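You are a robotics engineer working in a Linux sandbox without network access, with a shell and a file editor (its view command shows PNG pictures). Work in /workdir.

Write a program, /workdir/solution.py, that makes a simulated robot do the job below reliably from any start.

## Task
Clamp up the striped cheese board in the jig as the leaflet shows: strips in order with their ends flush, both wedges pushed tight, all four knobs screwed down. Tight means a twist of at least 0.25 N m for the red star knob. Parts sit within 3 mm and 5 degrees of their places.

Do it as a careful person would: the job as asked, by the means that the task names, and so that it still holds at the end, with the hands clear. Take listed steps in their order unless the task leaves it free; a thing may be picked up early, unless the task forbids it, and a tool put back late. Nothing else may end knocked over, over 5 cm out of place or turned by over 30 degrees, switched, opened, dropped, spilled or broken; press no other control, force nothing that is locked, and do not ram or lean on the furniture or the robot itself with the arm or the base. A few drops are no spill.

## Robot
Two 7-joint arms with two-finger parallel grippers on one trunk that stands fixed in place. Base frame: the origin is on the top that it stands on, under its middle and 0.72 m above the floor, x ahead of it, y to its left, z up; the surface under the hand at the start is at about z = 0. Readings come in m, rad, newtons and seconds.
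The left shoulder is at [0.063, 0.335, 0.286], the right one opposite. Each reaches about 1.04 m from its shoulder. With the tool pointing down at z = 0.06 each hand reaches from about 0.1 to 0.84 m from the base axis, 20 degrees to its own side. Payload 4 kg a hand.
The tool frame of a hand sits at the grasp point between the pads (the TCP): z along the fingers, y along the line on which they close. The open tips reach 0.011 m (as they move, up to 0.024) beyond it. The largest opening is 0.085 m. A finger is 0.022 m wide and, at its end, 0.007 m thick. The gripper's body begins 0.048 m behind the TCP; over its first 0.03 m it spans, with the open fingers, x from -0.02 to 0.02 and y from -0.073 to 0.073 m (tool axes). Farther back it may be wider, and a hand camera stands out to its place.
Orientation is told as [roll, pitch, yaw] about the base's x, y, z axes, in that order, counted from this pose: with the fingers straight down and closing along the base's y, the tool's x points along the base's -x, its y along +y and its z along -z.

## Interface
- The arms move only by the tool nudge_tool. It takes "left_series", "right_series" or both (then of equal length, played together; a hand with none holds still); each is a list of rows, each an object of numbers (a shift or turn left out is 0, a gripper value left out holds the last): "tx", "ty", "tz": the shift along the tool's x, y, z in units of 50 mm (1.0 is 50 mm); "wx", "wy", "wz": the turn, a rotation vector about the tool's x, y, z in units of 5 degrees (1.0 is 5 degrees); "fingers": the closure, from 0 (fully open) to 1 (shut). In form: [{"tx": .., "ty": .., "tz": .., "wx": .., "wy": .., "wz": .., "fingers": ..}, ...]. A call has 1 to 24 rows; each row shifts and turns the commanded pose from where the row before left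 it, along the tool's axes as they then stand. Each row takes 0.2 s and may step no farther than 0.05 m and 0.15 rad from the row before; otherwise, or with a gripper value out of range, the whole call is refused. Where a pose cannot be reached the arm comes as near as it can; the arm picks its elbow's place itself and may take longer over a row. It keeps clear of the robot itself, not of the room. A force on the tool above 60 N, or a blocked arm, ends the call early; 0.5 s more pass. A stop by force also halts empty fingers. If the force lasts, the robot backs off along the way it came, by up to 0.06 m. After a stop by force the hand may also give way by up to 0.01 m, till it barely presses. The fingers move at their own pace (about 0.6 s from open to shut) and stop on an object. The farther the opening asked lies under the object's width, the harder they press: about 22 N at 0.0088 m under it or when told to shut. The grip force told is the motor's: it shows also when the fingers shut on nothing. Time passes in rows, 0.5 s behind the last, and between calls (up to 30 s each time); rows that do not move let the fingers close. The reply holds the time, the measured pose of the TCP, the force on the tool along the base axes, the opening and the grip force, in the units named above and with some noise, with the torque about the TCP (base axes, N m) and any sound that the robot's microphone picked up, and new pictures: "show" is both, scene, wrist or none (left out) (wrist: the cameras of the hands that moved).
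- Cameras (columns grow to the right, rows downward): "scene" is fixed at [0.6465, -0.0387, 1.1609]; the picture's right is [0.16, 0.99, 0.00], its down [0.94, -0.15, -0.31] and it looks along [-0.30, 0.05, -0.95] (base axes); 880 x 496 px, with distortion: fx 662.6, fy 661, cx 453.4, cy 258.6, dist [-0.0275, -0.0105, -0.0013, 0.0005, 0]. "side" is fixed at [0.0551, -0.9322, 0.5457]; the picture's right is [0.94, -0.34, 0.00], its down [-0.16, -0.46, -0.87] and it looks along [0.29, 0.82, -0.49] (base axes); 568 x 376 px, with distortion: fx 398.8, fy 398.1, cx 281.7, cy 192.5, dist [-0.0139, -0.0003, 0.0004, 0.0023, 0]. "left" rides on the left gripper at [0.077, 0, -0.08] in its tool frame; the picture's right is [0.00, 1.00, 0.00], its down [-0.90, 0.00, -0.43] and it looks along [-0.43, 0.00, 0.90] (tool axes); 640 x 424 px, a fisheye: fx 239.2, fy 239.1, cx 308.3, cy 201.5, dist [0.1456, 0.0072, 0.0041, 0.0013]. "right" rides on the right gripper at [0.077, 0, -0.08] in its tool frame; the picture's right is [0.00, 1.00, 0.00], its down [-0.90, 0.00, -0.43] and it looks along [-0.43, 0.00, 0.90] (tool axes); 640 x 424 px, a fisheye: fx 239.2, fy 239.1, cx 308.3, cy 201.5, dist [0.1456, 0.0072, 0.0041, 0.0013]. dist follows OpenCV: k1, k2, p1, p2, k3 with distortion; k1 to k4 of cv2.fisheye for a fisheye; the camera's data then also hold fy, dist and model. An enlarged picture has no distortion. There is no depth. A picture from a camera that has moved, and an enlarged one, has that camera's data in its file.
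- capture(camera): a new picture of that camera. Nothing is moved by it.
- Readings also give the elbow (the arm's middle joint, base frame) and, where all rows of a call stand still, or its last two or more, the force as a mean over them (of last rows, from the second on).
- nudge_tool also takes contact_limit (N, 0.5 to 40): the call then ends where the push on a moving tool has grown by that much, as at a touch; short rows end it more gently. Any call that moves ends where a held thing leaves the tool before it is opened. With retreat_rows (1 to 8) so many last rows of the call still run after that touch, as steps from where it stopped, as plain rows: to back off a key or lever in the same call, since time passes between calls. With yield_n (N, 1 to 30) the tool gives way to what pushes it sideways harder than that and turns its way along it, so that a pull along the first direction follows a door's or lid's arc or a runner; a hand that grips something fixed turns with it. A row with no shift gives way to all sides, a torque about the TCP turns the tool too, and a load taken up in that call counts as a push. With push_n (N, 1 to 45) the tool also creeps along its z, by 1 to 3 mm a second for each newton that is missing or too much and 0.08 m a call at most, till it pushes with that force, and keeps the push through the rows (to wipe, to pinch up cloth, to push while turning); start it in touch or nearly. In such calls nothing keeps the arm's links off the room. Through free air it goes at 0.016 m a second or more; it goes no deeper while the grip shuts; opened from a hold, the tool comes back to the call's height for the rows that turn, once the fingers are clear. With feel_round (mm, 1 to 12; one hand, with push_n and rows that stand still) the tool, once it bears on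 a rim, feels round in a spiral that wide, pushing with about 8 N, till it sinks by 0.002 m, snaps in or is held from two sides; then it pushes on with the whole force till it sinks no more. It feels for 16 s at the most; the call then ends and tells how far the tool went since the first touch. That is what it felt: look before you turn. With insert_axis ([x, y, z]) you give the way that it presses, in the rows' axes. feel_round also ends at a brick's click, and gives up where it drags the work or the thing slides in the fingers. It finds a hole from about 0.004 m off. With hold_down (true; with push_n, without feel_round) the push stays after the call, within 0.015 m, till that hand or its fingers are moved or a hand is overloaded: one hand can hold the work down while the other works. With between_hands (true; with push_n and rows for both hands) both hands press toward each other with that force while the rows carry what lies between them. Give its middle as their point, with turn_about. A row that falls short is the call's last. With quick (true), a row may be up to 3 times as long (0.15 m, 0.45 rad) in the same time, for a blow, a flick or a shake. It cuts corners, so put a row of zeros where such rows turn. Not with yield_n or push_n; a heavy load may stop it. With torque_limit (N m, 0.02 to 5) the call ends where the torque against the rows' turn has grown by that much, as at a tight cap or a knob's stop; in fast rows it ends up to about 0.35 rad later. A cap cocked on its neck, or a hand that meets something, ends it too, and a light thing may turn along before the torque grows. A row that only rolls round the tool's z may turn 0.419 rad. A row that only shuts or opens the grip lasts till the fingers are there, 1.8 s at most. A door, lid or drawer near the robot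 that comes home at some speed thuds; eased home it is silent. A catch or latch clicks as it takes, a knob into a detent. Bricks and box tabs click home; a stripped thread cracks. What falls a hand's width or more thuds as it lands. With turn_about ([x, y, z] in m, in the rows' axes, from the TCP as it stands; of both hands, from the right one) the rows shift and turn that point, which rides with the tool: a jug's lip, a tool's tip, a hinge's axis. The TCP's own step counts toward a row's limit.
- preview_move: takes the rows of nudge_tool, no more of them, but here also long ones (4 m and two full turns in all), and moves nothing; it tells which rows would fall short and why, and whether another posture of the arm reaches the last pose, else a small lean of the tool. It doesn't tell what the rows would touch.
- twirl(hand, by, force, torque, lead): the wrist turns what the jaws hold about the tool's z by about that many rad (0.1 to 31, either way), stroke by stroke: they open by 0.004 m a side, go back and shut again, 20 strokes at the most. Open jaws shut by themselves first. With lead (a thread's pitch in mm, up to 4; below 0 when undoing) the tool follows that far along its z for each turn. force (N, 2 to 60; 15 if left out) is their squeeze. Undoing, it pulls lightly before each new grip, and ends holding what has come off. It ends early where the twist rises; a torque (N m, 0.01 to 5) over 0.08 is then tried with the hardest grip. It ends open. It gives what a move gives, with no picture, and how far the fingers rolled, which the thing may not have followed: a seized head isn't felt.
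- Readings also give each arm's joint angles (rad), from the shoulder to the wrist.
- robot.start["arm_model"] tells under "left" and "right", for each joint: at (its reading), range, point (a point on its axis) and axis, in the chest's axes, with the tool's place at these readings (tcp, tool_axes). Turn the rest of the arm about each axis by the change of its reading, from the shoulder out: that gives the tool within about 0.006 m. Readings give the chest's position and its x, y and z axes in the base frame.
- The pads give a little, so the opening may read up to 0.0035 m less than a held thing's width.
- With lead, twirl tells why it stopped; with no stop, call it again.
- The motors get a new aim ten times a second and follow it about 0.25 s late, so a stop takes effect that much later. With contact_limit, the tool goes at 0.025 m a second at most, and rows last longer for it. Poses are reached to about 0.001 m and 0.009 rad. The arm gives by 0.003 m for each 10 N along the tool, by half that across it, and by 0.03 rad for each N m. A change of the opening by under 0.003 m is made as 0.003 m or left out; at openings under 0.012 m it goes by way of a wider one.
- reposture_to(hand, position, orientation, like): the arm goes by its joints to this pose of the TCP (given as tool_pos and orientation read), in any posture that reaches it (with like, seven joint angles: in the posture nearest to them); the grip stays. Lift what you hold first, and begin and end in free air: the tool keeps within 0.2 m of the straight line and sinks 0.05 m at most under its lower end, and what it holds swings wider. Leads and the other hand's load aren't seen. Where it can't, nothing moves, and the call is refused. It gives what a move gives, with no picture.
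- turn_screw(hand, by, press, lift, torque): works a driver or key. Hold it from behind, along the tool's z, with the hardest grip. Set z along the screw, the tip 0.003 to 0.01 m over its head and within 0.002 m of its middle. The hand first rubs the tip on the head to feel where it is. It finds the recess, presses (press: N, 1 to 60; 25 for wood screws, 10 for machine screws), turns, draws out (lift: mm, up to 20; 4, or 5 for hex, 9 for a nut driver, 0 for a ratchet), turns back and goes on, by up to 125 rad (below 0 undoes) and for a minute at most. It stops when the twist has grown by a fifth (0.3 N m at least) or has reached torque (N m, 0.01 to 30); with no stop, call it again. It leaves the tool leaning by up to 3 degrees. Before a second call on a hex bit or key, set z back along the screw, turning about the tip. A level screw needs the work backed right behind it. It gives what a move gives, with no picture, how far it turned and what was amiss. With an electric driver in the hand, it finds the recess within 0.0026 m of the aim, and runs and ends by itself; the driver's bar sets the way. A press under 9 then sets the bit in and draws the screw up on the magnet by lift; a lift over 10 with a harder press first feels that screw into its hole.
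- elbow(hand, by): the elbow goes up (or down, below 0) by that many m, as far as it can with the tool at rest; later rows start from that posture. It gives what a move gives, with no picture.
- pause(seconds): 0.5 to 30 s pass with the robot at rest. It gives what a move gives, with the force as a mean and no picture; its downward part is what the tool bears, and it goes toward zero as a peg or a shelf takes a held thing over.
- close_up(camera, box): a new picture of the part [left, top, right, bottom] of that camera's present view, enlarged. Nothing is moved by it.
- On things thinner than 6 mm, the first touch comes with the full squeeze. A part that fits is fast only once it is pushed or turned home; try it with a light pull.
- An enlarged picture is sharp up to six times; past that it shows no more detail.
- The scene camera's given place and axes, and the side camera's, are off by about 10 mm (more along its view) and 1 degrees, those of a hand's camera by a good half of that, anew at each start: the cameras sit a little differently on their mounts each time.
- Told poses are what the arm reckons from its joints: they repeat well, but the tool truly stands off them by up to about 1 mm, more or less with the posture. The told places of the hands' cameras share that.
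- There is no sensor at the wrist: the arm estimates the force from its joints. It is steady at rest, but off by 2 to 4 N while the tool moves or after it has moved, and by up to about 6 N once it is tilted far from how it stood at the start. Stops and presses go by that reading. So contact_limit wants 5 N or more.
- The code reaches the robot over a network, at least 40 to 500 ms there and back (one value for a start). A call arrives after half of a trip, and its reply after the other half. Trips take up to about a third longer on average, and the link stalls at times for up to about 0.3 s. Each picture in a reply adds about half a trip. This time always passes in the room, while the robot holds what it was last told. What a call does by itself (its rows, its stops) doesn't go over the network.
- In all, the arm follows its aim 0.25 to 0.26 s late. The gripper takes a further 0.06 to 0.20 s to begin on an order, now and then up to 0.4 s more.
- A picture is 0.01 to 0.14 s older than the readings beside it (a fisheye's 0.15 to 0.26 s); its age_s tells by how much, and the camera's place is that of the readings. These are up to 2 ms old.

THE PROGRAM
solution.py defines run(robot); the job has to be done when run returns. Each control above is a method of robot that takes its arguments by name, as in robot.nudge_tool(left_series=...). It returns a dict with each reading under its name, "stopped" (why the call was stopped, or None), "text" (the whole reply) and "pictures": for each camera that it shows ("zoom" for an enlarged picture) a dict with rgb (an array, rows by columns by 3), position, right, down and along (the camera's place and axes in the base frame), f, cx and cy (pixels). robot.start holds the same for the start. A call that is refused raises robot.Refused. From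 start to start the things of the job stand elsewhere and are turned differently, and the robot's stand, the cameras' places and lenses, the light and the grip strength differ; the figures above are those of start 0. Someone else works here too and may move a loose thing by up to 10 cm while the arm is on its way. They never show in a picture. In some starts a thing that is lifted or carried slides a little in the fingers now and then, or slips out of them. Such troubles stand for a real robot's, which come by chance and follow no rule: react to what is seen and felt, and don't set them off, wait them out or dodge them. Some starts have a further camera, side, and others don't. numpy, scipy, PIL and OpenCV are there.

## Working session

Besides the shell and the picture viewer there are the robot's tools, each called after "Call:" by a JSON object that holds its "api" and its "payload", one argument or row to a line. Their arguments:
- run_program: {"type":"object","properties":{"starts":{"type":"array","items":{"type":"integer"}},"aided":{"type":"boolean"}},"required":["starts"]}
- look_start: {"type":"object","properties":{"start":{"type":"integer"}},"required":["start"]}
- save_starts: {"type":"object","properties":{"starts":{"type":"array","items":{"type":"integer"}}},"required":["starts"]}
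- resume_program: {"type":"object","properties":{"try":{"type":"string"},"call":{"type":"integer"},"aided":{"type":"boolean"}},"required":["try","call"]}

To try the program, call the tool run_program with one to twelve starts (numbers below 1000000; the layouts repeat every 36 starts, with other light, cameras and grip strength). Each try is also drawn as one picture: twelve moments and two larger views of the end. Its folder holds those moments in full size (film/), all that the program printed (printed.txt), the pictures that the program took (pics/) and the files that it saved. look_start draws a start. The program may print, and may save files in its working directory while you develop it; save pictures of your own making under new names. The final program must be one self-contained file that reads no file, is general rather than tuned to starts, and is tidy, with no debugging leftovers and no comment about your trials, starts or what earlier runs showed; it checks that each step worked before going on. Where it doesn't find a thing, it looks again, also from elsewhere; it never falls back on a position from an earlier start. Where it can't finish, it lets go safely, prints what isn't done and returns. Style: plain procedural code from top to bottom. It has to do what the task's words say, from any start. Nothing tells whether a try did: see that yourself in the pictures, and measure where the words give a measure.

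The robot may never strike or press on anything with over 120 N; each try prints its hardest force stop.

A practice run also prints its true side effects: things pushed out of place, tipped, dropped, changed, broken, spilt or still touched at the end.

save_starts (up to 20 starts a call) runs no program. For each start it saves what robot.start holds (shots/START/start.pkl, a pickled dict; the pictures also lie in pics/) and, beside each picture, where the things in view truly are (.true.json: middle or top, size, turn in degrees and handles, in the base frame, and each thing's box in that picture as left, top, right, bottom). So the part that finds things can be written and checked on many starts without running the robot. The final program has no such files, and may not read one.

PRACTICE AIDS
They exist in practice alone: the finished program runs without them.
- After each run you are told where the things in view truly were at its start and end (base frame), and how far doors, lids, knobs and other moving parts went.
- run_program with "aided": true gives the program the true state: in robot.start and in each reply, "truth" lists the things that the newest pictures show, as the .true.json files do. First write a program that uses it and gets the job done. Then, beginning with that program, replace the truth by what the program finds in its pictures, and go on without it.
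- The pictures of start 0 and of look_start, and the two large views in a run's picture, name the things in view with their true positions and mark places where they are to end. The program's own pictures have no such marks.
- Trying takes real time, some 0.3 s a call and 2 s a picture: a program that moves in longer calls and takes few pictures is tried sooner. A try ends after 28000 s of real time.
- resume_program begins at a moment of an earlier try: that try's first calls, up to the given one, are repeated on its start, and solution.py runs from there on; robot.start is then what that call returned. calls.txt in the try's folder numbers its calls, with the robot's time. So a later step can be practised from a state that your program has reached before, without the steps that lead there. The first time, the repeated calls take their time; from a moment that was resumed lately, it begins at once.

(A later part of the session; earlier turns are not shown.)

```bash
cd /workdir && cat src/f_find.py src/g_space.py src/h_survey.py
```

```text
# ---------------------------------------------------------------- finding the parts


def ring(radius, count, lobes=0.0):
    angles = np.arange(count) * 2 * PI / count
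    return (radius + lobes * np.cos(5 * angles))[:, None] * np.c_[np.cos(angles), np.sin(angles)]


def new_part(kind, pose, tilt=0.0):
    """A part in a level frame along its length, about which it may have rolled over by the tilt."""
    length, width, height = KINDS[kind][1:4]
    size = [length, width, 2 * KNOB_LIES[tilt]] if kind == "knob" else [length, height, width] if tilt else [length, width, height]
    return SimpleNamespace(kind=kind, pose=np.array(pose, float), size=np.array(size), tilt=tilt, score=0.0,
                           felt=False, pushed=False, tight=False)


def lay(part, tilt):
    part.size, part.tilt = new_part(part.kind, part.pose, tilt).size, tilt


def part_edges(part):
    """The rims of a part; a wedge's thin end and one lobe of a knob point along its x."""
    x, y, z = part.size / 2
    if part.kind == "knob":
        return np.concatenate([edges(ring(0.0159, 30, 0.0026), z, z - 0.012), edges(ring(0.0079, 12), z), edges(ring(0.0042, 8), z)])
    if part.kind == "wedge" and not part.tilt:
        return edges(np.array([[-x, -y], [x, -0.006], [x, 0.006], [-x, y]]), z, -z)
    pieces = np.concatenate([edges(rectangle(-x, x, -y, y), z, -z), edges(rectangle(-x, x, -y, y), z, -z, [1, 3])])
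    if part.kind == "wedge":
        pieces[:, :2, 2] -= (pieces[:, :2, 2] > 0) * (pieces[:, :2, 0] + x) * 2 * np.tan(TAPER)
    if part.kind == "caul" and not part.tilt:
        return np.concatenate([pieces] + [edges(ring(0.0049, 8) + [end, 0], z) for end in (-STUD_Y, STUD_Y)])
    return pieces


def probes(part):
    """Points of a part's top face, and groups of points just outside it."""
    x, y, _ = part.size / 2
    if part.kind == "knob":
        return ring(0.0105, 10), [ring(0.028, 10)]
    y = 0.006 if part.kind == "wedge" else y
    line = np.linspace(0.003 - x, x - 0.003, 13)
    inside = np.array([[a, b] for a in line for b in (-0.55 * y, 0.55 * y)])
    beside = [np.c_[line[1::2], np.full(6, side * (part.size[1] / 2 + 0.005))] for side in (-1, 1)]
    return inside, beside + [np.array([[end * (x + a), 0] for a in (0.005, 0.012, 0.022)]) for end in (-1, 1)]


def own_colour(kind, shares):
    name, share = {"walnut": ("pine", 0.4), "maple": ("pine", 0.4), "padauk": ("pink", 1), "knob": ("pink", 1)}.get(kind, ("pine", 0))
    return shares[..., HUE[KINDS[kind][0]]] + share * shares[..., HUE[name]]


def guesses(kind, plane, shares):
    """Places and turns at which the colour map shows something of this kind's colour and outline."""
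    cell = plane[1, 0, 0] - plane[0, 0, 0]
    colour = np.pad(own_colour(kind, shares), 100)
    spots = np.argwhere((cv2.blur(colour, (13, 13)) > 0.25) if kind == "knob" else colour > 0.4)
    part = new_part(kind, np.zeros(6))
    inside, outside = probes(part)
    yaws = np.radians(np.arange(0, 180, {"knob": 90, "wedge": 10}.get(kind, 2)))
    flat, index = colour.ravel(), spots @ [colour.shape[1], 1]
    scores = np.zeros((len(spots), len(yaws)))
    for i, yaw in enumerate(yaws):
        steps = [np.rint(points @ turn([0, 0, yaw])[:2, :2].T / cell).astype(int) @ [colour.shape[1], 1]
                 for points in [inside] + outside]
        scores[:, i] = flat[index[:, None] + steps[0]].mean(1)
        good = scores[:, i] > 0.4
        scores[good, i] -= sum(flat[index[good, None] + step].mean(1) for step in steps[1:]) * 1.2 / len(outside)
    places, turns, best = plane[0, 0, :2] + (spots - 100) * cell, yaws[scores.argmax(1)], scores.max(1)
    found = []
    while len(found) < KINDS[kind][4] + 6 and len(best) and best.max() > 0.35:
        i = best.argmax()
        found.append(np.r_[places[i], plane[0, 0, 2] - part.size[2] / 2, turns[i], 0, 0])
        local = (places - places[i]) @ turn([0, 0, turns[i]])[:2, :2]
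        best[np.all(np.abs(local) < part.size[:2] / 2 + [0.01, 0.003], axis=1)] = 0
    return found


def top_colour(part, views):
    inside = probes(part)[0]
    points = placed(part.pose, np.c_[inside, np.full(len(inside), part.size[2] / 2)])
    shares = np.concatenate([hues(view, points[None])[0] for view in views])
    return own_colour(part.kind, shares).sum() / max(shares.sum(), 0.5 * len(inside))


def holes_up(caul, views):
    spots = placed(caul.pose, [[[end * along, 0, 0.012] for along in np.linspace(0.115, 0.141, 14)] for end in (-1, 1)])
    for view in views:
        light = sample(view.rgb, project(view, spots)).mean(-1)
        if np.any((light[:, 7:].min(1) < 0.55 * np.median(light[:, :6], 1)) & (sample(view.clear, project(view, spots)).min(1) > 0)):
            return True
    return False


def best_views(views, point, count):
    middle = np.array(point[:3])[None, None]
    seen = [view for view in views if sample(view.clear, project(view, middle))[0, 0] > 0.99]
    return sorted(seen, key=lambda view: (middle[0, 0] - camera(view)[0])[2] / np.linalg.norm(middle - camera(view)[0]))[:count]


def knob_pattern(pose, eye, height):
    """Where a knob shows red (above 0) and where not (below 0) when seen from the eye, on a level map of 1 mm cells round it."""
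    def cells(outline, *levels):
        rays = np.concatenate([placed(pose, np.c_[outline[:, ::-1], np.full(len(outline), z)]) for z in levels]) - eye
        return np.int32(8 * ((eye + rays * (height - eye[2]) / rays[:, 2:] - pose[:3])[:, 1::-1] * 1000 + 35))

    body, brass = np.zeros((2, 70, 70), np.float32)
    cv2.fillConvexPoly(body, cv2.convexHull(cells(ring(0.0087, 12), -0.011, 0)), 1, shift=3)
    for z in np.linspace(-0.0005, 0.0103, 6):
        cv2.fillPoly(body, [cells(ring(0.0161, 30, 0.0026), z)], 1, shift=3)
    facing = frame(pose)[:, 2] @ (eye - pose[:3]) > 0
    cv2.fillPoly(brass, [cells(ring(0.0074, 12), 0.011) if facing else cells(ring(0.004, 12), -0.011)], 1, shift=3)
    band = cv2.dilate(body, cv2.getStructuringElement(cv2.MORPH_ELLIPSE, (7, 7))) - body
    body *= 1 - brass
    return body / body.sum() - (band + 1.5 * brass) / band.sum()


def knob_lies(guess, floor, views):
    """For each way in which a knob can lie on a floor, the pose near the guess that agrees best with the colours."""
    plane = grid(guess[:2] - 0.05, guess[:2] + 0.0495, 0.001, floor + 0.014)
    reds = [own_colour("knob", hues(view, plane)) for view in views]
    best = {}
    for tilt, height in KNOB_LIES.items():
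        poses = [np.r_[guess[:2], floor + height, wrap(guess[3] + k * PI / 15), 0, tilt] for k in (range(-3, 3) if tilt % PI == 0 else range(30))]
        merits = np.array([np.mean([cv2.matchTemplate(red, knob_pattern(pose, camera(view)[0], floor + 0.014), cv2.TM_CCORR)
                                    for view, red in zip(views, reds)], 0) for pose in poses])
        k, i, j = np.unravel_index(merits.argmax(), merits.shape)
        best[tilt] = new_part("knob", poses[k] + [(i - 15) / 1000, (j - 15) / 1000, 0, 0, 0, -tilt], tilt)
        best[tilt].score = merits.max()
    return best


def refine(kind, guess, floor, views, expected=None):
    """The best fit among the ways in which a part of this kind may lie near the guess, on a floor of about that height."""
    ways = [(0, 0, 0)]
    if kind == "knob":
        lies = knob_lies(guess, floor, views)
        guess, ways = lies[0].pose, [(PI / 10 + yaw, 0, 0) for yaw in (0, -0.4, 0.4)]
    elif kind == "wedge":
        ways += [(PI, 0, 0), (0, 0, PI / 2), (PI, 0, PI / 2)]
    elif kind == "bar":
        ways += [(0, -0.35, 0), (0, 0.35, 0)]
    elif kind != "caul":
        ways += [(0, 0, PI / 2)]
    parts = []
    for yaw, roll, tilt in ways:
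        part = new_part(kind, guess + [0, 0, 0, yaw, 0, roll], tilt)
        part.pose[2] = floor + part.size[2] / 2
        short = part.size[0] < 0.1
        spread = [0.003, 0.003, 0.004, 0.12 if short else 0.02, 0.025, 0.12 if kind == "bar" else 0.02]
        part.pose, quality, _ = fit(views, part_edges(part), part.pose, spread)
        sunk = max(0.0, part.size[2] / 2 - 0.002 - part.pose[2])
        part.score = quality * min(1.0, top_colour(part, views) / 0.7) * (0.95 if tilt or roll else 1) - 40 * sunk
        parts.append(part)
    part = max(parts, key=lambda part: part.score)
    if kind == "caul" and not holes_up(part, views):
        lay(part, PI / 2)
        part.score *= 0.8
    if kind == "knob":
        if max(p.score for p in lies.values()) > 0.55: log('lies', guess[:3], np.array([p.score for p in lies.values()]), 'edges %.2f %.1f' % (part.score, part.pose[2] * 1000))  # DEV
        merits = {tilt: way.score + 0.08 * (tilt == expected) for tilt, way in lies.items()}
        merits[0] += 0.02 + max(0, part.score - 0.38)
        best = lies[max(merits, key=merits.get)]
        if best.tilt and best.score > 0.55:
            part, best.score = best, best.score - 0.17
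    return part


def box_gap(pose, size, points):
    """Distance of points from a box; below zero inside it."""
    over = np.abs((points - pose[:3]) @ frame(pose)) - np.asarray(size) / 2
    return np.linalg.norm(np.maximum(over, 0), axis=-1) + np.minimum(over.max(-1), 0)


def centre_line(part):
    return placed(part.pose, np.linspace(-0.45, 0.45, 10)[:, None] * [part.size[0], 0, 0])


def is_rail(part):
    return any(np.mean(box_gap(chain(W.jig["left"], np.r_[x, y, 0, 0, 0, 0]), [0.012, length, 0.03], centre_line(part)) < 0) > 0.75
               for x, y, length in RAILS) and part.kind in ("walnut", "maple") and part.pose[2] < part.size[2] / 2 + 0.004


def overlap(part, other):
    line = centre_line(part)
    crossing = abs(wrap(part.pose[3] - other.pose[3], PI)) > 0.1 and part.kind != "knob"
    return np.mean(box_gap(other.pose, other.size + [0, 0, 0 if crossing or part.kind != other.kind else 0.05], line) < 0.001)


def find_parts(views, low, high, floor):
    """The loose parts that the views show within a window, on a floor of about that height."""
    plane = grid(low, high, 0.002, max(floor + 0.019, 0.022))
    shares = fused_hues(views, plane)
    x, y, _ = np.moveaxis((plane - W.jig["left"][:3]) @ frame(W.jig["left"]), -1, 0)
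    walls = (y > FENCE) | (y < -0.121) | ((x > STOP) & (y > -0.057))
    shares[(np.abs(x) < 0.1) & (np.abs(y) < 0.152) & ((walls & (floor < TOP)) | (floor < FLOOR))] = 0
    beside = y < -0.66
    x, y, _ = np.moveaxis((plane - W.leaflet[:3]) @ turn([0, 0, W.leaflet[3]]), -1, 0)
    shares[beside | ((x > -0.004) & (np.abs(y) < 0.212)) | (x > 0.195)] = 0
    parts = []
    for kind in KINDS:
        under = max(floor, 0.0035 * (kind in ORDER))
        found = [refine(kind, guess, under, best) for guess in guesses(kind, plane, shares) if (best := best_views(views, guess, 4))]
        for part in sorted(found, key=lambda part: -part.score):
            if part.score > 0.3 and not is_rail(part) and all(overlap(part, other) < 0.3 for other in parts + W.laid):
                parts.append(part)
                if kind == "caul":
                    shares[box_gap(part.pose, part.size + [0, 0, 0.05], plane) < 0.002] = 0
    return parts


# ---------------------------------------------------------------- keeping clear


def top_points(pose, size, spacing=0.004):
    x, y = (np.linspace(-s / 2, s / 2, int(np.ceil(s / spacing)) + 1) for s in size[:2])
    return placed(pose, np.stack([*np.meshgrid(x, y), np.full((len(y), len(x)), size[2] / 2)], -1).reshape(-1, 3))


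def furniture_points():
    """Points on all that stands fixed: the jig, the leaflets, the window and the robot's own columns."""
    blocks = [(0, -0.005, 0.196, 0.234, FLOOR), (0, 0.1312, 0.196, 0.038, TOP), (0, -0.136, 0.196, 0.028, TOP),
              (0.089, 0.028, 0.018, 0.168, 0.0295)]
    blocks += [(x, y, 0.016, length, 0.006) for x, y, length in RAILS]
    jig = [top_points(np.r_[x, y, 0, 0, 0, 0], [a, b, 2 * top]) for x, y, a, b, top in blocks]
    for end in (-1, 1):
        jig.append(np.c_[ring(0.007, 12) + [end * PEG_X, PEG_Y], np.full(12, 0.038)])
        jig += [np.c_[ring(0.004, 6) + [end * STUD_X, side * STUD_Y], np.full(6, z)]
                for side in (-1, 1) for z in (0.046, 0.056, 0.066, STUD_TOP)]
    slope = top_points(np.r_[0.05, 0, 0.1395, 0, -np.radians(70), 0], [0.297, 0.43, 0.006], 0.012)
    tent = np.r_[slope, slope * [-1, 1, 1] + [0.2, 0, 0]]
    stand = np.r_[W.leaflet[:4], 0, 0]
    window = grid([0, -0.8], [0.5, 0.7], 0.03, 0.235).reshape(-1, 3)[:, ::-1]
    columns = [np.c_[ring(radius, 16) + place, np.full(16, z)] for z in np.arange(0.01, 0.36, 0.02)
               for place, radius in (([0.06, 0.33], 0.06 + 0.03 * (z > 0.2)), ([0.06, -0.33], 0.06 + 0.03 * (z > 0.2)), ([0.0, 0.0], 0.065))]
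    return np.concatenate([placed(W.jig["left"], np.concatenate(jig)), placed(stand, tent),
                           placed(stand, np.r_[tent + [0, -0.86, 0], window])] + columns)


def part_points(part):
    if part.kind == "knob":
        return placed(part.pose, np.c_[ring(0.0159, 30, 0.0026), np.full(30, part.size[2] / 2)])
    return top_points(part.pose, part.size)


def obstacles(without=None):
    return np.concatenate([W.furniture, W.foreign] + [part_points(part) for part in W.parts + W.laid if part is not without])


def near(points, pose, radius):
    return points[np.hypot(points[:, 0] - pose[0], points[:, 1] - pose[1]) < radius]


def settled(part):
    """A part's pose with the height and slope that its supports give it, where these agree with what was seen."""
    flat, half = part.pose * [1, 1, 0, 1, 0, 0], part.size / 2
    local = (near(obstacles(part), flat, 0.16) - flat[:3]) @ frame(flat)
    bottom = part.pose[2] - half[2] - local[:, 0] * np.tan(part.pose[4])
    under = local[np.all(np.abs(local[:, :2]) < half[:2] - 0.0015, axis=1) & (local[:, 2] < bottom + 0.007)]
    supports, slopes = np.r_[under[:, ::2], [[-half[0], 0], [half[0], 0]]], np.linspace(-0.4, 0.4, 401)
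    heights = (supports[:, 1] + slopes[:, None] * supports[:, 0]).max(1)
    best = np.argmin(heights + 0.002 * np.abs(slopes - part.pose[4]))
    pose = np.r_[part.pose[:2], heights[best] + half[2], part.pose[3], slopes[best], part.pose[5]]
    return pose if abs(pose[2] - part.pose[2]) < 0.008 and abs(pose[4] - part.pose[4]) < 0.1 else part.pose


def tip_length(opening):
    return np.interp(opening, [0, 0.017, 0.034, 0.051, 0.07, 0.085], [0.024, 0.0244, 0.0235, 0.0207, 0.016, 0.011])


def hand_boxes(opening):
    """The hand as boxes (low and high corner) in its upright frame, where the camera stands out toward -x."""
    tip, half = -tip_length(opening), opening / 2
    finger = np.array([[[-0.011, half, tip], [0.011, half + 0.0073, tip + 0.0065]],
                       [[-0.011, half, tip + 0.0065], [0.011, half + 0.014, tip + 0.04]],
                       [[-0.016, half, tip + 0.04], [0.016, half + 0.034, 0.05]]])
    knuckles = [[[-0.021, -wide, low], [0.021, wide, low + 0.028]]
                for wide, low in ((0.049 + 0.6 * half, 0.046), (0.063 + 0.26 * half, 0.072))]
    body = [[[-0.046, -0.046, 0.062], [0.046, 0.046, 0.36]], [[-0.11, -0.028, 0.053], [0.0, 0.028, 0.12]],
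            [[-0.1, -0.05, 0.12], [0.0, 0.05, 0.22]], [[0.0, -0.035, 0.075], [0.062, 0.035, 0.135]]]
    return np.concatenate([finger, finger * [1, -1, 1], knuckles, body])


def clearance(pose, boxes, points):
    """The least gap, up to 0.01 m, between boxes that ride on a pose and the points or the bench."""
    middles, halves = boxes.mean(1), np.abs(boxes[:, 1] - boxes[:, 0]) / 2
    directions = frame(pose)
    bottoms = pose[2] + middles @ directions[2] - halves @ np.abs(directions[2])
    gap = min(bottoms.min(), 0.01)
    points = points[points[:, 2] > bottoms.min() - gap]
    local = directions.T @ (points - pose[:3]).T
    for middle, half in zip(middles, halves):
        gap = (np.abs(local - middle[:, None]) - half[:, None]).max(0).min(initial=gap)
    return gap


def part_box(part):
    return np.array([[-part.size / 2, part.size / 2]])


def is_free(hand, poses, points):
    """Whether the hand, with what it holds, can pass through these poses."""
    boxes, held = hand_boxes(opening_of(hand)), W.held[hand]
    for pose in poses:
        around = near(points, pose, 0.3)
        if strain(hand, pose) == np.inf or clearance(pose, boxes, around) < 0.006:
            return False
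        if held and clearance(chain(pose, held.grip), part_box(held), around) < 0.006:
            return False
    return True


def eased(hand, pose):
    """The pose, shifted toward or away from the shoulder to where the arm works with ease."""
    reach = (wrist(pose) - SHOULDER[hand])[:2]
    return pose + np.r_[reach * (np.clip(np.linalg.norm(reach), 0.33, 0.48) / np.linalg.norm(reach) - 1), 0, 0, 0, 0]


def route(hand, goal):
    """Poses that lead up, across and down to a goal in free air, or None."""
    start, points = W.aim[hand], obstacles()
    points = points[points[:, 2] > 0.028]
    first, last = eased(hand, start), eased(hand, goal)
    hubs = [[], [first], [last], [first, last], [first, eased(hand, (first + last) / 2), last],
            [np.r_[0.37, start[1:]], np.r_[0.37, goal[1:]]]]
    for height, hub in product((0.0, 0.135, 0.19, 0.26, 0.34), hubs):
        poses = [np.r_[pose[:2], max(pose[2], height), pose[3:]] for pose in [start] + hub + [goal]]
        steps = np.concatenate([between(a, b, 0.015, 0.08) for a, b in zip(poses, poses[1:])])
        if min(pose[2] for pose in poses) > 0.075 and is_free(hand, steps, points):
            return [pose for pose in poses if np.abs(pose - start).max() > 1e-6 and np.abs(pose - goal).max() > 1e-6] + [goal]
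    return None


def travel(hand, goal, **options):
    """Take the hand to a goal in free air, with the other arm out of the way."""
    other = OTHER[hand]
    if not W.held[other] and np.abs(W.aim[other] - rest_pose(other)).max() > 0.01:
        rest(other)
    poses = route(hand, goal)
    if poses is None: log('no route', hand, W.aim[hand], goal)  # DEV
    if poses is None or not move(hand, *np.repeat(poses, 2, axis=0), **options):
        return False
    return reposture(hand, goal, W.read[hand + "_joint angles"]) or not W.read["stopped"]


def rest(hand):
    poses = route(hand, rest_pose(hand))
    move(hand, *(poses or [np.r_[W.aim[hand][:2], 0.34, W.aim[hand][3:]]]))
    straighten(hand)


def leaned(pose, point, lean):
    """The pose, tipped about a point so that its top moves along the level vector lean by that angle."""
    tipping = turn([-lean[1], lean[0], 0])
    return wound(pose_from(point + tipping @ (pose[:3] - point), tipping @ frame(pose)), pose[3])


def view_pose(hand, target, distance, yaw):
    """A pose from which the hand's camera sees the target, leaning as far as the arm's reach asks for."""
    target = np.r_[target[:2], 0.02]
    pose = chain(np.r_[target, yaw, 0, 0], np.r_[0.077 - 0.16 * distance, 0, 0.987 * distance - 0.08, 0, 0, 0])
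    inward = -np.array([np.cos(bearing(hand, target)), np.sin(bearing(hand, target))])
    for angle in np.arange(0, 0.9, 0.05):
        tipped = for_arm(hand, leaned(pose, target, angle * inward))
        if np.linalg.norm(wrist(tipped) - SHOULDER[hand]) < 0.7:
            break
    return tipped


# ---------------------------------------------------------------- looking round


def view_from_above(hand, pose, box=AHEAD):
    """A picture from high over the bench, where nothing stands in the way."""
    if not move(hand, pose, settle=1):
        straighten(hand)
        move(hand, pose, settle=1)
    return snap(hand, box)


def find_jig():
    for y in (0.26, 0.55, 0.0, 0.4, -0.15):
        jig = spot_jig(view_from_above("left", view_pose("left", [0.36, y], 0.44, -PI), (108, 0, 508, 250)))
        if jig is not None:
            return jig
    raise RuntimeError("the jig is not to be seen")


def calibration_views(hand, jig, distance):
    away = bearing(hand, jig) - PI
    return [view_from_above(hand, view_pose(hand, placed(jig, [0, aside, 0]), distance, away + yaw))
            for yaw, aside in ((-1.3, 0.05), (-0.4, -0.09), (0.4, 0.09), (1.3, -0.05))]


def working_views(hand, jig):
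    """Pictures of the jig from the height at which the hand works over it."""
    poses = [for_arm(hand, chain(jig, np.r_[0, aside, 0.115, yaw, 0, 0])) for aside, yaw in ((0.04, 0), (0.04, PI / 2), (-0.04, PI), (-0.04, -PI / 2))]
    return [view_from_above(hand, pose, WIDE) for pose in sorted(poses, key=lambda pose: -pose[3]) if strain(hand, pose) < 1.6]


def bench_views(hand, jig, nudge):
    """Pictures of that part of the bench which this hand overlooks."""
    columns = [y for y in jig[1] + nudge + np.array([-0.47, -0.22, 0.02, 0.22, 0.42]) if (y > -0.06) == (hand == "left")]
    views = []
    for i, y in enumerate(columns[::int(SIDE[hand])]):
        for x in (0.24 + nudge, 0.52 - abs(nudge))[::1 - 2 * (i % 2)]:
            views.append(view_from_above(hand, view_pose(hand, [x, y], 0.38, -PI)))
    return views


def take_stock(views):
    """List the loose parts from pictures of the whole bench, and mark where the mat is not bare."""
    jig = W.jig["left"]
    found = find_parts(views, [0.02, jig[1] - 0.68], [0.76, jig[1] + 0.54], 0.0)
    for floor in (FLOOR, PACK) if W.surveys else ():
        found += [part for part in find_parts(views, jig[:2] - [0.2, 0.25], jig[:2] + [0.2, 0.25], floor) if part.pose[2] > 0.022]
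    W.parts = []
    for part in sorted(found, key=lambda part: -part.score):
        if (sum(other.kind == part.kind for other in W.parts + W.laid) < KINDS[part.kind][4]
                and all(overlap(part, other) < 0.3 for other in W.parts)):
            W.parts.append(part)
    for part in W.parts:
        part.pose = settled(part)
    plane = grid([0.1, jig[1] - 0.5], [0.62, jig[1] + 0.45], 0.005, 0.003)
    W.clutter = plane[fused_hues(views, plane)[..., HUE["mat"]] < 0.6]
    plane = grid([0.1, jig[1] - 0.75], [0.62, jig[1] - 0.5], 0.005, 0.02)
    shares = fused_hues(views, plane)
    W.foreign = plane[cv2.blur(shares.sum(-1) - shares[..., HUE["mat"]], (3, 3)) > 0.75] + [0, 0, 0.02]
    for part in W.parts:
        W.foreign = W.foreign[box_gap(part.pose, part.size + [0, 0, 0.1], W.foreign) > 0.008]
    W.surveys, W.stale = W.surveys + 1, False
    log('stock', len(W.parts), 'of', len(found), 'min', min([p.score for p in W.parts] + [9]), [(p.kind, p.pose) for p in W.parts if p.tilt])  # DEV


def first_survey():
    """Find the jig, calibrate both cameras on it, and find the leaflet and the parts."""
    jig, views = find_jig(), []
    for hand in ("left", "right"):
        bench = bench_views(hand, jig, 0.0)
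        close = calibration_views(hand, jig, 0.31) + [view for view in bench if np.linalg.norm(view.place[:2] - jig[:2]) < 0.33]
        if not calibrate(hand, close, jig) and not calibrate(hand, close + calibration_views(hand, jig, 0.36), jig):
            raise RuntimeError(f"the {hand} camera could not be calibrated on the jig")
        calibrate(hand, close + working_views(hand, W.jig[hand]) + [view for view in bench if not any(view is other for other in close)], W.jig[hand])
        move(hand, raised(W.aim[hand], 0.1), rest_pose(hand))
        straighten(hand)
        jig, views = W.jig["left"], views + bench
    guess = chain(jig, np.r_[0.196, 0, 0, 0, -np.radians(70), 0])
    pose, quality, _ = fit([view for view in views if view.place[0] > 0.4], edges(rectangle(0, 0.297, -0.21, 0.21), 0, None, [0, 2, 3]),
                           guess, [0.008, 0.008, 1e-4, 0.03, 0.02, 1e-4])
    W.leaflet = pose if quality > 0.25 else guess
    W.furniture = furniture_points()
    take_stock(views)


def survey():
    """Look over the whole bench again, each time from other places."""
    log('SURVEY')  # DEV
    views = []
    for hand in OTHER:
        rest(hand)
    for hand in OTHER:
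        move(hand, opening=0.085)
        views += bench_views(hand, W.jig["left"], (0.0, 0.035, -0.035)[W.surveys % 3])
        rest(hand)
    take_stock(views)
```

```bash
cd /workdir && sed -n 1,250p src/i_grasp.py
```

```text
# ---------------------------------------------------------------- choosing a hold


def level(part):
    """A part's pose as the closing jaws will set it."""
    return np.r_[part.pose[:5], 0]


def turns(part):
    """The turns about the upright that leave a part the same."""
    count = {"wedge": 1, "knob": 5}.get(part.kind, 2)
    return [np.r_[0, 0, 0, 2 * PI * k / count, 0, 0] for k in range(count)]


def grip_width(part, hold):
    """What the jaws span with this hold."""
    if part.kind == "wedge" and abs(np.sin(hold[3])) > 0.7:
        return part.size[0]
    if part.kind == "knob" and 0 < part.tilt < PI and abs(np.sin(hold[3])) < 0.7:
        return 0.022 if part.tilt == PI / 2 else 0.031
    return 0.0185 if part.kind == "wedge" and not part.tilt else part.size[1]


def lies_over(part):
    return bool(part.tilt) and part.size[0] < 0.1


def righted(part, hold):
    """How one hand can tip up a short part that lies over: by how much it falls short, how the part then lies, and the hold there."""
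    after = new_part(part.kind, part.pose, PI / 2 if part.tilt == PI else 0.0)
    yaws = (PI / 2, -PI / 2) if part.tilt == PI else (hold[3], hold[3] + PI) if part.kind == "wedge" else (hold[3],)
    for short, yaw in product((0.0, 0.1, 0.2), yaws):
        tipped = chain(np.r_[0, 0, 0, 0, 0, after.tilt + short - part.tilt], chain(np.r_[0, 0, 0, yaw - hold[3], 0, 0], hold))
        if (abs(np.sin(yaw)) > 0.9 and -0.55 < tipped[4] < 1.05 and abs(tipped[5]) < 0.1
                and clearance(raised(tipped, after.size[2] / 2), hand_boxes(grip_width(part, hold)), np.zeros((0, 3))) > 0.002):
            return short, after.tilt, tipped
    return None


def tipping_holds(part):
    """Holds on a short part that lies over, with their costs; the cheap ones allow the hand to tip it up."""
    middle = turn([part.tilt, 0, 0]) @ [0, 0, 0.005] if part.kind == "knob" else np.array([0, 0, -0.001])
    yaws = np.arange(0, 2 * PI - 0.1, PI / 4 if part.tilt == PI else PI / 2)
    ways = []
    for yaw, pitch, aside in product(yaws, (0, 0.15, -0.15, 0.3, -0.3, 0.45, -0.45, 0.6, 0.75, 0.9), (0, -0.003, 0.003)):
        width = grip_width(part, np.r_[0, 0, 0, yaw])
        room = middle[2] + part.size[2] / 2 - 0.003 - 0.011 * abs(np.sin(pitch)) - aside * np.sin(pitch)
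        beyond = min(0.009, room / np.cos(pitch))
        hold = chain(np.r_[middle * [1, abs(np.sin(yaw)), 1], yaw, pitch, 0], np.r_[aside, 0, tip_length(width) - beyond, 0, 0, 0])
        way = righted(part, hold)
        if beyond > -0.003 and (way or not aside):
            ways.append((200 * (0.009 - beyond) + (abs(pitch) + 2 * way[0] if way else 3 + 6 * abs(pitch)), hold))
    return ways


def plain_holds(part):
    """Holds from above, with their costs."""
    offsets = {"knob": [0], "wedge": [0], "caul": [-0.04, -0.055, -0.07, -0.09]}.get(
        part.kind, [0, -0.015, 0.015, -0.03, 0.03, -0.045, 0.045, -0.058, 0.058, -0.07, 0.07])
    yaws = np.arange(0, 2 * PI - 0.1, {"knob": PI / 5, "wedge": PI / 2}.get(part.kind, PI))
    deepest = min({"knob": 0.0145, "caul": 0.014, "bar": 0.009, "wedge": 0.009}.get(part.kind, 0.0112), part.size[2] - 0.005)
    ways = []
    for offset, yaw, pitch, depth in product(offsets, yaws, (0, 0.15, -0.15, 0.3, -0.3, 0.45, -0.45, 0.6), (deepest, 0.006)):
        spin = np.r_[0, 0, 0, yaw, 0, 0]
        length = tip_length(grip_width(part, spin))
        above = part.size[2] / 2 - depth + length * np.cos(pitch) + 0.011 * abs(np.sin(pitch))
        cost = 25 * abs(offset - offsets[0]) + 0.5 * (offset < -0.02) + 6 * abs(pitch) + 500 * (deepest - depth)
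        ways.append((cost, chain(spin, np.r_[offset + length * np.sin(pitch), 0, above, 0, pitch, 0])))
    return ways


def holds(part):
    """Ways to take a part, the best first: a cost, the hand's pose in the part's frame, and the opening."""
    ways = [(cost + 50 * (0.016 - spare), hold, grip_width(part, hold) + spare)
            for cost, hold in (tipping_holds if lies_over(part) else plain_holds)(part) for spare in (0.016, 0.011, 0.007, 0.004)]
    return sorted(ways, key=lambda way: way[0])


def room_for(hand, pose, opening, points):
    """What it costs the hand to come down to a pose and go up again: endless where it cannot."""
    cost = max(strain(hand, pose), strain(hand, raised(pose, HOVER)))
    if cost == np.inf:
        return cost
    tipped = np.abs(pose[4:]).max()
    boxes, points = hand_boxes(opening), near(points, pose, 0.14 + 0.3 * tipped)
    gap = 0.006
    for by in (0, 0.02, 0.045) if tipped > 0.1 else (0,):
        gap = min(gap, clearance(raised(pose, by), boxes, points))
        if gap < 0.0007:
            return np.inf
    if clearance(raised(pose, HOVER), boxes, points) < 0.008:
        return np.inf
    failures = sum(arm in (hand, None) and np.all(np.abs(wrap(pose - other)) < [0.012, 0.012, 0.02, 0.2, 0.1, 0.1]) for arm, other in W.failed)
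    return cost + 1.5e5 * (0.006 - gap) ** 2 + 3 * failures


def landing(hand, part, hold, goal, points):
    """The cost of setting a part down at a goal in the jig with this hold, and the part's best pose there."""
    if (part.kind == "knob" and abs(hold[4]) > 0.08) or grip_width(part, hold) > 0.04:
        return np.inf, None
    ways = []
    for place in (chain(goal, spin) for spin in turns(part)):
        pose = for_arm(hand, chain(chain(W.jig["left"], place), hold))
        twist = abs(pose[3] + PI - bearing(hand, pose))
        ways.append((room_for(hand, pose, grip_width(part, hold) + 0.004, points) + 0.15 * twist, place))
    return min(ways, key=lambda way: way[0])


def choose(parts, goal, best=np.inf, across=True):
    """The easiest way under a cost, or None, to take one of the parts so that it can go to the goal, if one is given."""
    points, plan, landings = obstacles(), None, {hand: {} for hand in OTHER}
    at_jig = near(points, W.jig["left"], 0.42)
    for part in parts:
        around = near(points, part.pose, 0.42)
        for (cost, hold, opening), hand in product(holds(part), OTHER):
            total = cost + np.linalg.norm(part.pose[:2] - SHOULDER[hand][:2]) + 3 * bool(part.tilt)
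            key, known = tuple(hold.round(3)), landings[hand]
            if (not across and abs(np.sin(hold[3])) > 0.7) or total + known.get(key, min([1.5, *known.values()]) if known else 0) >= best - 0.3:
                continue
            total += room_for(hand, for_arm(hand, chain(level(part), hold)), opening, around)
            if total < best and goal is not None:
                if key not in known:
                    known[key] = landing(hand, part, hold, goal, at_jig)[0]
                total += known[key]
            if total < best:
                best, plan = total, (hand, part, hold, opening)
    if plan: log('plan', plan[0], plan[1].kind, plan[1].pose, 'hold', plan[2], plan[3], 'cost %.2f' % best, goal is not None)  # DEV
    return plan


# ---------------------------------------------------------------- taking and letting go


def drop_from(things, part):
    things[:] = [other for other in things if other is not part]


def look_at(part, view):
    """Renew a loose part's pose from a close view; False where it is not there."""
    seen = refine(part.kind, level(part), part.pose[2] - part.size[2] / 2, [view], part.tilt)
    log('look', part.kind, (seen.pose - part.pose) * 1000, seen.tilt, '%.2f' % seen.score)  # DEV
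    if seen.score < 0.33:
        return False
    if part.kind != "caul" and not part.felt:
        lay(part, seen.tilt)
    part.pose = seen.pose
    part.pose = settled(part)
    if not (part.kind == "knob" and part.tilt):
        part.pose = fit([view], part_edges(part), part.pose, [0.0015, 0.0015, 1e-5, 0.02, 1e-5, 1e-5])[0]
    log('settled', (part.pose - seen.pose) * 1000, part.pose * 1000)  # DEV
    return True


def holding(hand):
    """Whether the hand still has its part; forgets the part where it has not."""
    part = W.held[hand]
    if part and opening_of(hand) < min(part.size[1], 0.012) - 0.004:
        log('LOST', part.kind, measured(hand))  # DEV
        W.held[hand], W.stale = None, True
    return W.held[hand] is not None


def release(hand, spare=0.005):
    part = W.held[hand]
    part.pose = chain(measured(hand), part.grip)
    move(hand, opening=opening_of(hand) + spare)
    W.held[hand] = None
    return part


def touch_down(hand, pose, limit=6):
    """Lower the hand to a pose, slowly for the last part; False where it met something on the way."""
    return move(hand, pose, step=0.004, contact_limit=limit)


def pick(hand, part, hold, opening):
    """Look at a part from above, take it and lift it."""
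    pose = for_arm(hand, chain(level(part), hold))
    if not travel(hand, raised(pose, HOVER), opening=opening):
        W.failed.append((hand, pose))
        rest(hand)
        return False
    tilt = part.tilt
    if not look_at(part, snap(hand)):
        W.stale = True
        return False
    planned, pose = pose, wound(chain(level(part), hold), pose[3])
    if (part.tilt != tilt or np.abs(pose - planned)[:3].max() > 0.012 or abs(pose[3] - planned[3]) > 0.3
            or room_for(hand, pose, opening, obstacles()) == np.inf):
        return False
    if not (move(hand, raised(pose, 0.034 if lies_over(part) else 0.022)) and touch_down(hand, pose)):
        log('BLOCKED', measured(hand) - pose)  # DEV
        move(hand, raised(W.aim[hand], HOVER))
        W.failed.append((None, pose))
        return False
    move(hand, opening=0.0)
    width = opening_of(hand)
    log('grip', part.kind, '%.1f' % (width * 1000), 'for %.1f' % (grip_width(part, hold) * 1000), W.read[hand + '_gripper_force'], (measured(hand) - pose) * 1000)  # DEV
    if abs(width + 0.0003 - grip_width(part, hold)) > (0.004 if part.kind in ("wedge", "knob") else 0.0016):
        move(hand, opening=opening)
        move(hand, raised(pose, HOVER))
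        if abs(width + 0.0003 - part.size[2]) < 0.0016 and part.size[0] > 0.1:
            lay(part, PI / 2 - part.tilt)
            part.felt = True
        else:
            W.stale = True
        return False
    drop_from(W.parts, part)
    W.held[hand], part.grip = part, undo(hold)
    move(hand, raised(pose, HOVER), step=0.02)
    return holding(hand)


def slid_along(part, view):
    """How far a long part has slid along its length: where its top face ends, or where a caul's hole does."""
    mark = STUD_Y + 0.0048 if part.kind == "caul" else part.size[0] / 2
    end = -np.sign(frame(part.grip)[0, 0])
    ahead = placed(part.grip, [end * mark, 0, 0])[0]
    if ahead > -0.064 and part.kind != "caul":
        return 0.0
    if ahead < -0.104 and part.kind != "caul":
        end = -end
    steps = np.arange(-0.04 if part.kind == "caul" else -0.024, 0.016, 0.0002)
    line = placed(part.grip, [[[end * (mark + step), aside, part.size[2] / 2] for step in steps] for aside in (-0.002, -0.001, 0, 0.001, 0.002)])
    tones = sample(view.tones, np.clip(project(view, line), 0, len(view.tones) - 1)).mean(0)
    contrast = np.linalg.norm(tones[6:] - tones[:-6], axis=1)
    if part.kind == "caul":
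        odd = np.linalg.norm(tones - np.median(tones[:40], 0), axis=1)
        first = 66 + np.argmax([odd[i - 15:i].mean() - odd[i:i + 25].mean() - odd[i - 70:i - 55].mean() for i in range(70, len(odd) - 15)]) - 3
    else:
        first = np.argmax(contrast > max(0.1, 0.35 * contrast.max()))
    log('slid', (steps[3 + first + np.argmax(contrast[first:first + 8])] * 1000).round(1), contrast.max(), contrast[:max(first - 5, 1)].max())  # DEV
    return end * steps[3 + first + np.argmax(contrast[first:first + 8])] if contrast.max() > 0.1 else 0.0


def look_in_hand(hand):
    """Measure how the part sits in the fingers; gives the view, or None where the part is not to be made out."""
    part, view, pose = W.held[hand], snap(hand, WIDE), measured(hand)
    own = SimpleNamespace(**vars(view))
    own.place, own.axes, own.known = (view.place - pose[:3]) @ frame(pose), frame(pose).T @ view.axes, (None, None)
    guess, spread = part.grip, [0.003, 0.0015, 0.0006, 0.07 if part.kind == "wedge" else 0.15, 0.01, 0.005]
    if part.size[0] > 0.1:
        guess, spread = chain(guess, np.r_[slid_along(part, own), 0, 0, 0, 0, 0]), [0.0003, 0.0015, 0.0006, 0.006, 0.008, 0.005]
    pieces = halved(part_edges(part))
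    grip, quality, _ = fit([own], pieces, guess, spread)
    loose, better, _ = fit([own], pieces, guess, np.maximum(spread, [0, 0, 0.003, 0, 0.06, 0]))
    log('in hand', part.kind, (grip - part.grip) * 1000, '%.2f' % quality, (loose - part.grip) * 1000, '%.2f' % better)  # DEV
    if max(quality, better) < 0.33:
```

```bash
cd /workdir && sed -n 250,480p src/i_grasp.py
```

```text
    if max(quality, better) < 0.33:
        return None
    part.grip = grip if quality > better - 0.15 else loose
    return view


def free_spot(hand):
    """A hand pose that puts the held part on bare mat, where the left hand can take it with ease."""
    part, points = W.held[hand], np.r_[obstacles(), W.clutter]
    jig, tall, ways = W.jig["left"], points[points[:, 2] > 0.09], []
    for x, y, yaw in product(np.arange(0.17, 0.58, 0.02), jig[1] + np.arange(-0.46, 0.42, 0.02), np.arange(0, 2 * PI, PI / 4)):
        spot = np.r_[x, y, part.size[2] / 2, yaw, 0, 0]
        pose = for_arm(hand, chain(spot, undo(part.grip)))
        ease = abs(np.linalg.norm(spot[:2] - SHOULDER["left"][:2]) - 0.42)
        ways.append((strain(hand, pose) + 10 * max(0, ease - 0.12) + np.linalg.norm(pose[:2] - W.aim[hand][:2]), spot, pose))
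    for cost, spot, pose in sorted(ways, key=lambda way: way[0]):
        ends = placed(spot, np.array([[-0.5], [0.5]]) * [part.size[0], 0, 0])
        if (cost < np.inf and ends[:, 0].min() > 0.11 and not len(near(tall, spot, 0.09))
                and box_gap(spot, part.size + [0.016, 0.036, 0.2], near(points, spot, 0.2)).min(initial=1) > 0
                and room_for(hand, pose, opening_of(hand) + 0.016, points) < 2):
            return pose
    return None


def set_aside(hand):
    """Put the held part down on the mat."""
    for _ in range(4):
        pose = free_spot(hand) if holding(hand) else None
        if pose is None:
            break
        log('aside', hand, pose)  # DEV
        if travel(hand, raised(pose, HOVER)) and move(hand, raised(pose, 0.025)):
            touch_down(hand, raised(pose, -0.006))
            if holding(hand) and measured(hand)[2] < pose[2] + 0.008:
                W.parts.append(release(hand, 0.01))
                W.parts[-1].pose[4:] = 0
        if holding(hand):
            W.clutter = np.r_[W.clutter, pose[None, :3] * [1, 1, 0]]
        move(hand, np.r_[W.aim[hand][:2], max(W.aim[hand][2], pose[2] + HOVER), W.aim[hand][3:]])
    if holding(hand):
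        raise RuntimeError("there is no free place on the bench")


def hand_over(giver):
    """Pass a part that was taken on its side to the other hand, which takes it upright."""
    taker, part = OTHER[giver], W.held[giver]
    meeting = np.r_[0.4, 0, 0.2, 0, 0, -SIDE[giver] * PI / 4]
    give = min((for_arm(giver, chain(chain(meeting, spin), undo(part.grip))) for spin in turns(part)), key=lambda pose: strain(giver, pose))
    if not (travel(giver, raised(give * [1, 1, 1, 1, 0, 0], 0)) and move(giver, give, settle=1) and look_in_hand(giver)):
        return giver
    middle = chain(measured(giver), part.grip)[:3]
    upright, size = np.r_[middle, 0, 0, SIDE[giver] * PI / 4], part.size[[0, 2, 1]]
    along = give[0] - middle[0]
    offset = along - np.copysign(max(0.055, abs(along)), along)
    take = min((for_arm(taker, chain(upright, np.r_[offset, 0, size[2] / 2 - 0.011 + tip_length(size[1]), yaw, 0, 0])) for yaw in (0, PI)),
               key=lambda pose: strain(taker, pose))
    back = wound(chain(take, np.r_[0, 0, 0.07, 0, 0, 0]), take[3])
    if move(taker, back, opening=size[1] + 0.018) and touch_down(taker, take) and holding(giver):
        move(taker, opening=0.0)
        log('taken', opening_of(taker), W.read[taker + '_contact_force'])  # DEV
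        if abs(opening_of(taker) - size[1]) < 0.003:
            release(giver, 0.02)
            lay(part, 0.0)
            part.grip = within(upright, take)
            W.held[taker], giver, taker = part, taker, giver
        else:
            move(taker, opening=size[1] + 0.018)
    move(taker, wound(chain(W.aim[taker], np.r_[0, 0, 0.08, 0, 0, 0]), W.aim[taker][3]))
    rest(taker)
    move(giver, W.aim[giver] * [1, 1, 1, 1, 0, 0])
    return giver


# ---------------------------------------------------------------- pushing with the fingertips


def plan_push(part, tip, way, opening, tilt=(0, 0)):
    """The cost, the hand and its first pose for a push along a way from a place of the tips, all in the jig's frame."""
    jig, best = W.jig["left"], (np.inf, None, None)
    everything, others = (near(points, chain(jig, tip), 0.4) for points in (obstacles(), obstacles(part)))
    leans = [(0, 0)] + [(a * np.cos(b), a * np.sin(b)) for a in (0.12, 0.24, 0.36) for b in np.arange(8) * PI / 4]
    for lean, hand, flip in product(leans, OTHER, (0, PI)):
        upright = tip + [0, 0, tip_length(opening) + (0.011 + opening / 2) * np.hypot(*lean), flip, 0, 0]
        start = leaned(upright, tip[:3], np.add(lean, tilt))
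        first, last = (for_arm(hand, chain(jig, start + np.r_[share * way, 0, 0, 0])) for share in (0, 1))
        cost = 12 * np.hypot(*lean) + 0.3 * abs(first[3] - W.aim[hand][3]) + 2 * np.linalg.norm(first[:3] - W.aim[hand][:3])
        if cost < best[0] - 0.5:
            cost += max(room_for(hand, first, opening, everything), room_for(hand, last, opening, others),
                        room_for(hand, (first + last) / 2, opening, others))
            best = min(best, (cost, hand, start), key=lambda plan: plan[0])
    return best


def push(part, tip, way, opening, limit, tilt=(0, 0), bears=True):
    """Push a part along a way, and on until it bears with the limit; gives the hand and how far the tips came."""
    cost, hand, start = plan_push(part, tip, way, opening, tilt)
    log('push', hand, start, 'cost %.2f' % cost)  # DEV
    if hand is None:
        return None, None
    first = for_arm(hand, chain(W.jig[hand], start))
    length = np.linalg.norm(way)
    heading = np.r_[frame(W.jig[hand]) @ way / length, 0, 0, 0]
    came = None
    if travel(hand, raised(first, 0.06), opening=opening) and move(hand, raised(first, 0.028)) and touch_down(hand, first):
        move(hand, first + (length + bears * (0.003 + GIVE * limit)) * heading, step=0.003, contact_limit=limit)
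        came = (measured(hand) - first) @ heading
        log('pushed %.1f of %.1f' % (came * 1000, length * 1000), W.read[hand + '_contact_force'], bool(W.read['stopped']))  # DEV
        move(hand, first + max(came - 0.006, 0) * heading, settle=1)
    else:
        W.failed.append((hand, first))
    move(hand, raised(W.aim[hand], HOVER + 0.02), settle=1)
    return hand, came


def slide_out(part):
    """Slide a part that the fingers cannot get at along its length, to where they can."""
    jig, home, others = W.jig["left"], part.pose, obstacles(part)
    others = others[others[:, 2] > home[2] - part.size[2] / 2 + 0.004]
    for distance, end in product((0.03, 0.05, 0.07, 0.09), (-1, 1)):
        swept = chain(home, np.r_[end * (distance / 2 + 0.005), 0, 0, 0, 0, 0])
        part.pose = chain(home, np.r_[end * distance, 0, 0, 0, 0, 0])
        good = box_gap(swept, part.size + [distance, -0.003, 0.1], others).min() > 0 and choose([part], None, 4 + 3 * bool(part.tilt))
        goal, part.pose = part.pose, home
        if not good:
            continue
        floor = max(0.008, home[2] - part.size[2] / 2 + 0.003)
        tips = [within(chain(home * [1, 1, 0, 1, 0, 0], np.r_[-end * (part.size[0] / 2 + 0.018), aside, floor, yaw, 0, 0]), jig)
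                for aside in (0, -0.003, 0.003, -0.006, 0.006) for yaw in (0, PI / 2)]
        way = (goal[:3] - home[:3]) @ frame(jig) * [1, 1, 0] * (1 + 0.009 / distance)
        cost, tip = min(((plan_push(part, tip, way, 0.0)[0], tip) for tip in tips), key=lambda item: item[0])
        if cost < np.inf:
            if push(part, tip, way, 0.0, 8, bears=False)[1] is None:
                return False
            part.pose = goal
            return True
    return False


def strays():
    """The loose parts that lie in or on the jig."""
    return [part for part in W.parts if box_gap(W.jig["left"], [0.2, 0.305, 1], part_points(part)).min() < 0 and part.pose[2] > 0.017]


def fetch(kind, goal):
    """Try to get a part of this kind into a hand that can put it at the goal; what lies on the jig goes first."""
    parts = strays() or [part for part in W.parts if part.kind == kind]
    upright = [part for part in parts if part.kind == kind and not part.tilt]
    plan = choose(upright, goal, 7) or choose(parts, None, 6)
    if plan is None and any(slide_out(part) for part in parts if not lies_over(part)):
        return None
    plan = plan or choose(upright, goal) or choose(parts, None)
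    if plan is None:
        W.stale = True
    if plan is None or not pick(*plan):
        return None
    hand, part, hold, _ = plan
    if lies_over(part):
        if way := righted(part, hold):
            lay(part, way[1])
            part.grip = undo(way[2])
        set_aside(hand)
        W.stale = True
        return None
    if part.tilt:
        hand = hand_over(hand)
    if (holding(hand) and part.kind == kind and not part.tilt and not strays()
            and landing(hand, part, undo(part.grip), goal, obstacles())[0] < np.inf):
        return hand
    set_aside(hand)
    return None


def bring(kind, goal, height):
    """Try to fetch a part and hold it this high over its goal; gives the hand, its pose for the goal, and the jig as seen there."""
    hand = fetch(kind, goal)
    if hand is None:
        return None, None, None
    part = W.held[hand]
    place = landing(hand, part, undo(part.grip), goal, obstacles())[1]
    pose = for_arm(hand, chain(chain(W.jig[hand], place), undo(part.grip)))
    arrived = travel(hand, raised(pose, height))
    view = look_in_hand(hand) if holding(hand) and arrived else None
    if view and landing(hand, part, undo(part.grip), goal, obstacles())[0] < np.inf:
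        jig = jig_in(view)
        return hand, wound(chain(chain(jig, place), undo(part.grip)), pose[3]), jig
    if holding(hand):
        W.failed.append((hand, pose))
    set_aside(hand)
    return None, None, None


def set_down(hand, pose, beyond=0.006):
    """Lower the held part until it rests at its pose in the jig; False where it is lost or something is in its way."""
    move(hand, raised(pose, 0.02))
    for limit in (6, 12):
        if holding(hand) and measured(hand)[2] > pose[2] + 0.003:
            touch_down(hand, raised(pose, -beyond), limit)
            log('down', (measured(hand) - pose) * 1000, W.read[hand + '_contact_force'])  # DEV
    if holding(hand) and measured(hand)[2] < pose[2] + 0.0045:
        return True
    move(hand, raised(pose, HOVER))
    set_aside(hand)
    W.stale = True
    return False


def slide_held(hand, way, limit):
    """Slide the held part, just off the floor, along a way until it bears, and let it rest there."""
    start = np.r_[W.aim[hand][:2], measured(hand)[2] + 0.002, W.aim[hand][3:]]
    heading = np.r_[way / np.linalg.norm(way), 0, 0, 0]
    move(hand, start)
    move(hand, start + np.r_[way, 0, 0, 0], step=0.002, contact_limit=limit)
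    came = (measured(hand) - start) @ heading
    log('slid %.1f' % (came * 1000), W.read[hand + '_contact_force'], bool(W.read['stopped']))  # DEV
    move(hand, raised(start + came * heading, -0.0012))
    return holding(hand)


def jig_in(view):
    """The jig's pose as one close view shows it, which takes out what is left of the camera's error."""
    known = W.jig[view.hand]
    pose, quality, _ = fit([view], jig_edges(), known, [0.0012, 0.0012, 0.0004, 0.002, 0.0005, 0.0005])
    log('jig in view', (pose - known) * 1000, '%.2f' % quality)  # DEV
    return np.r_[pose[:2], 0, pose[3], 0, 0] if quality > 0.3 else known
```

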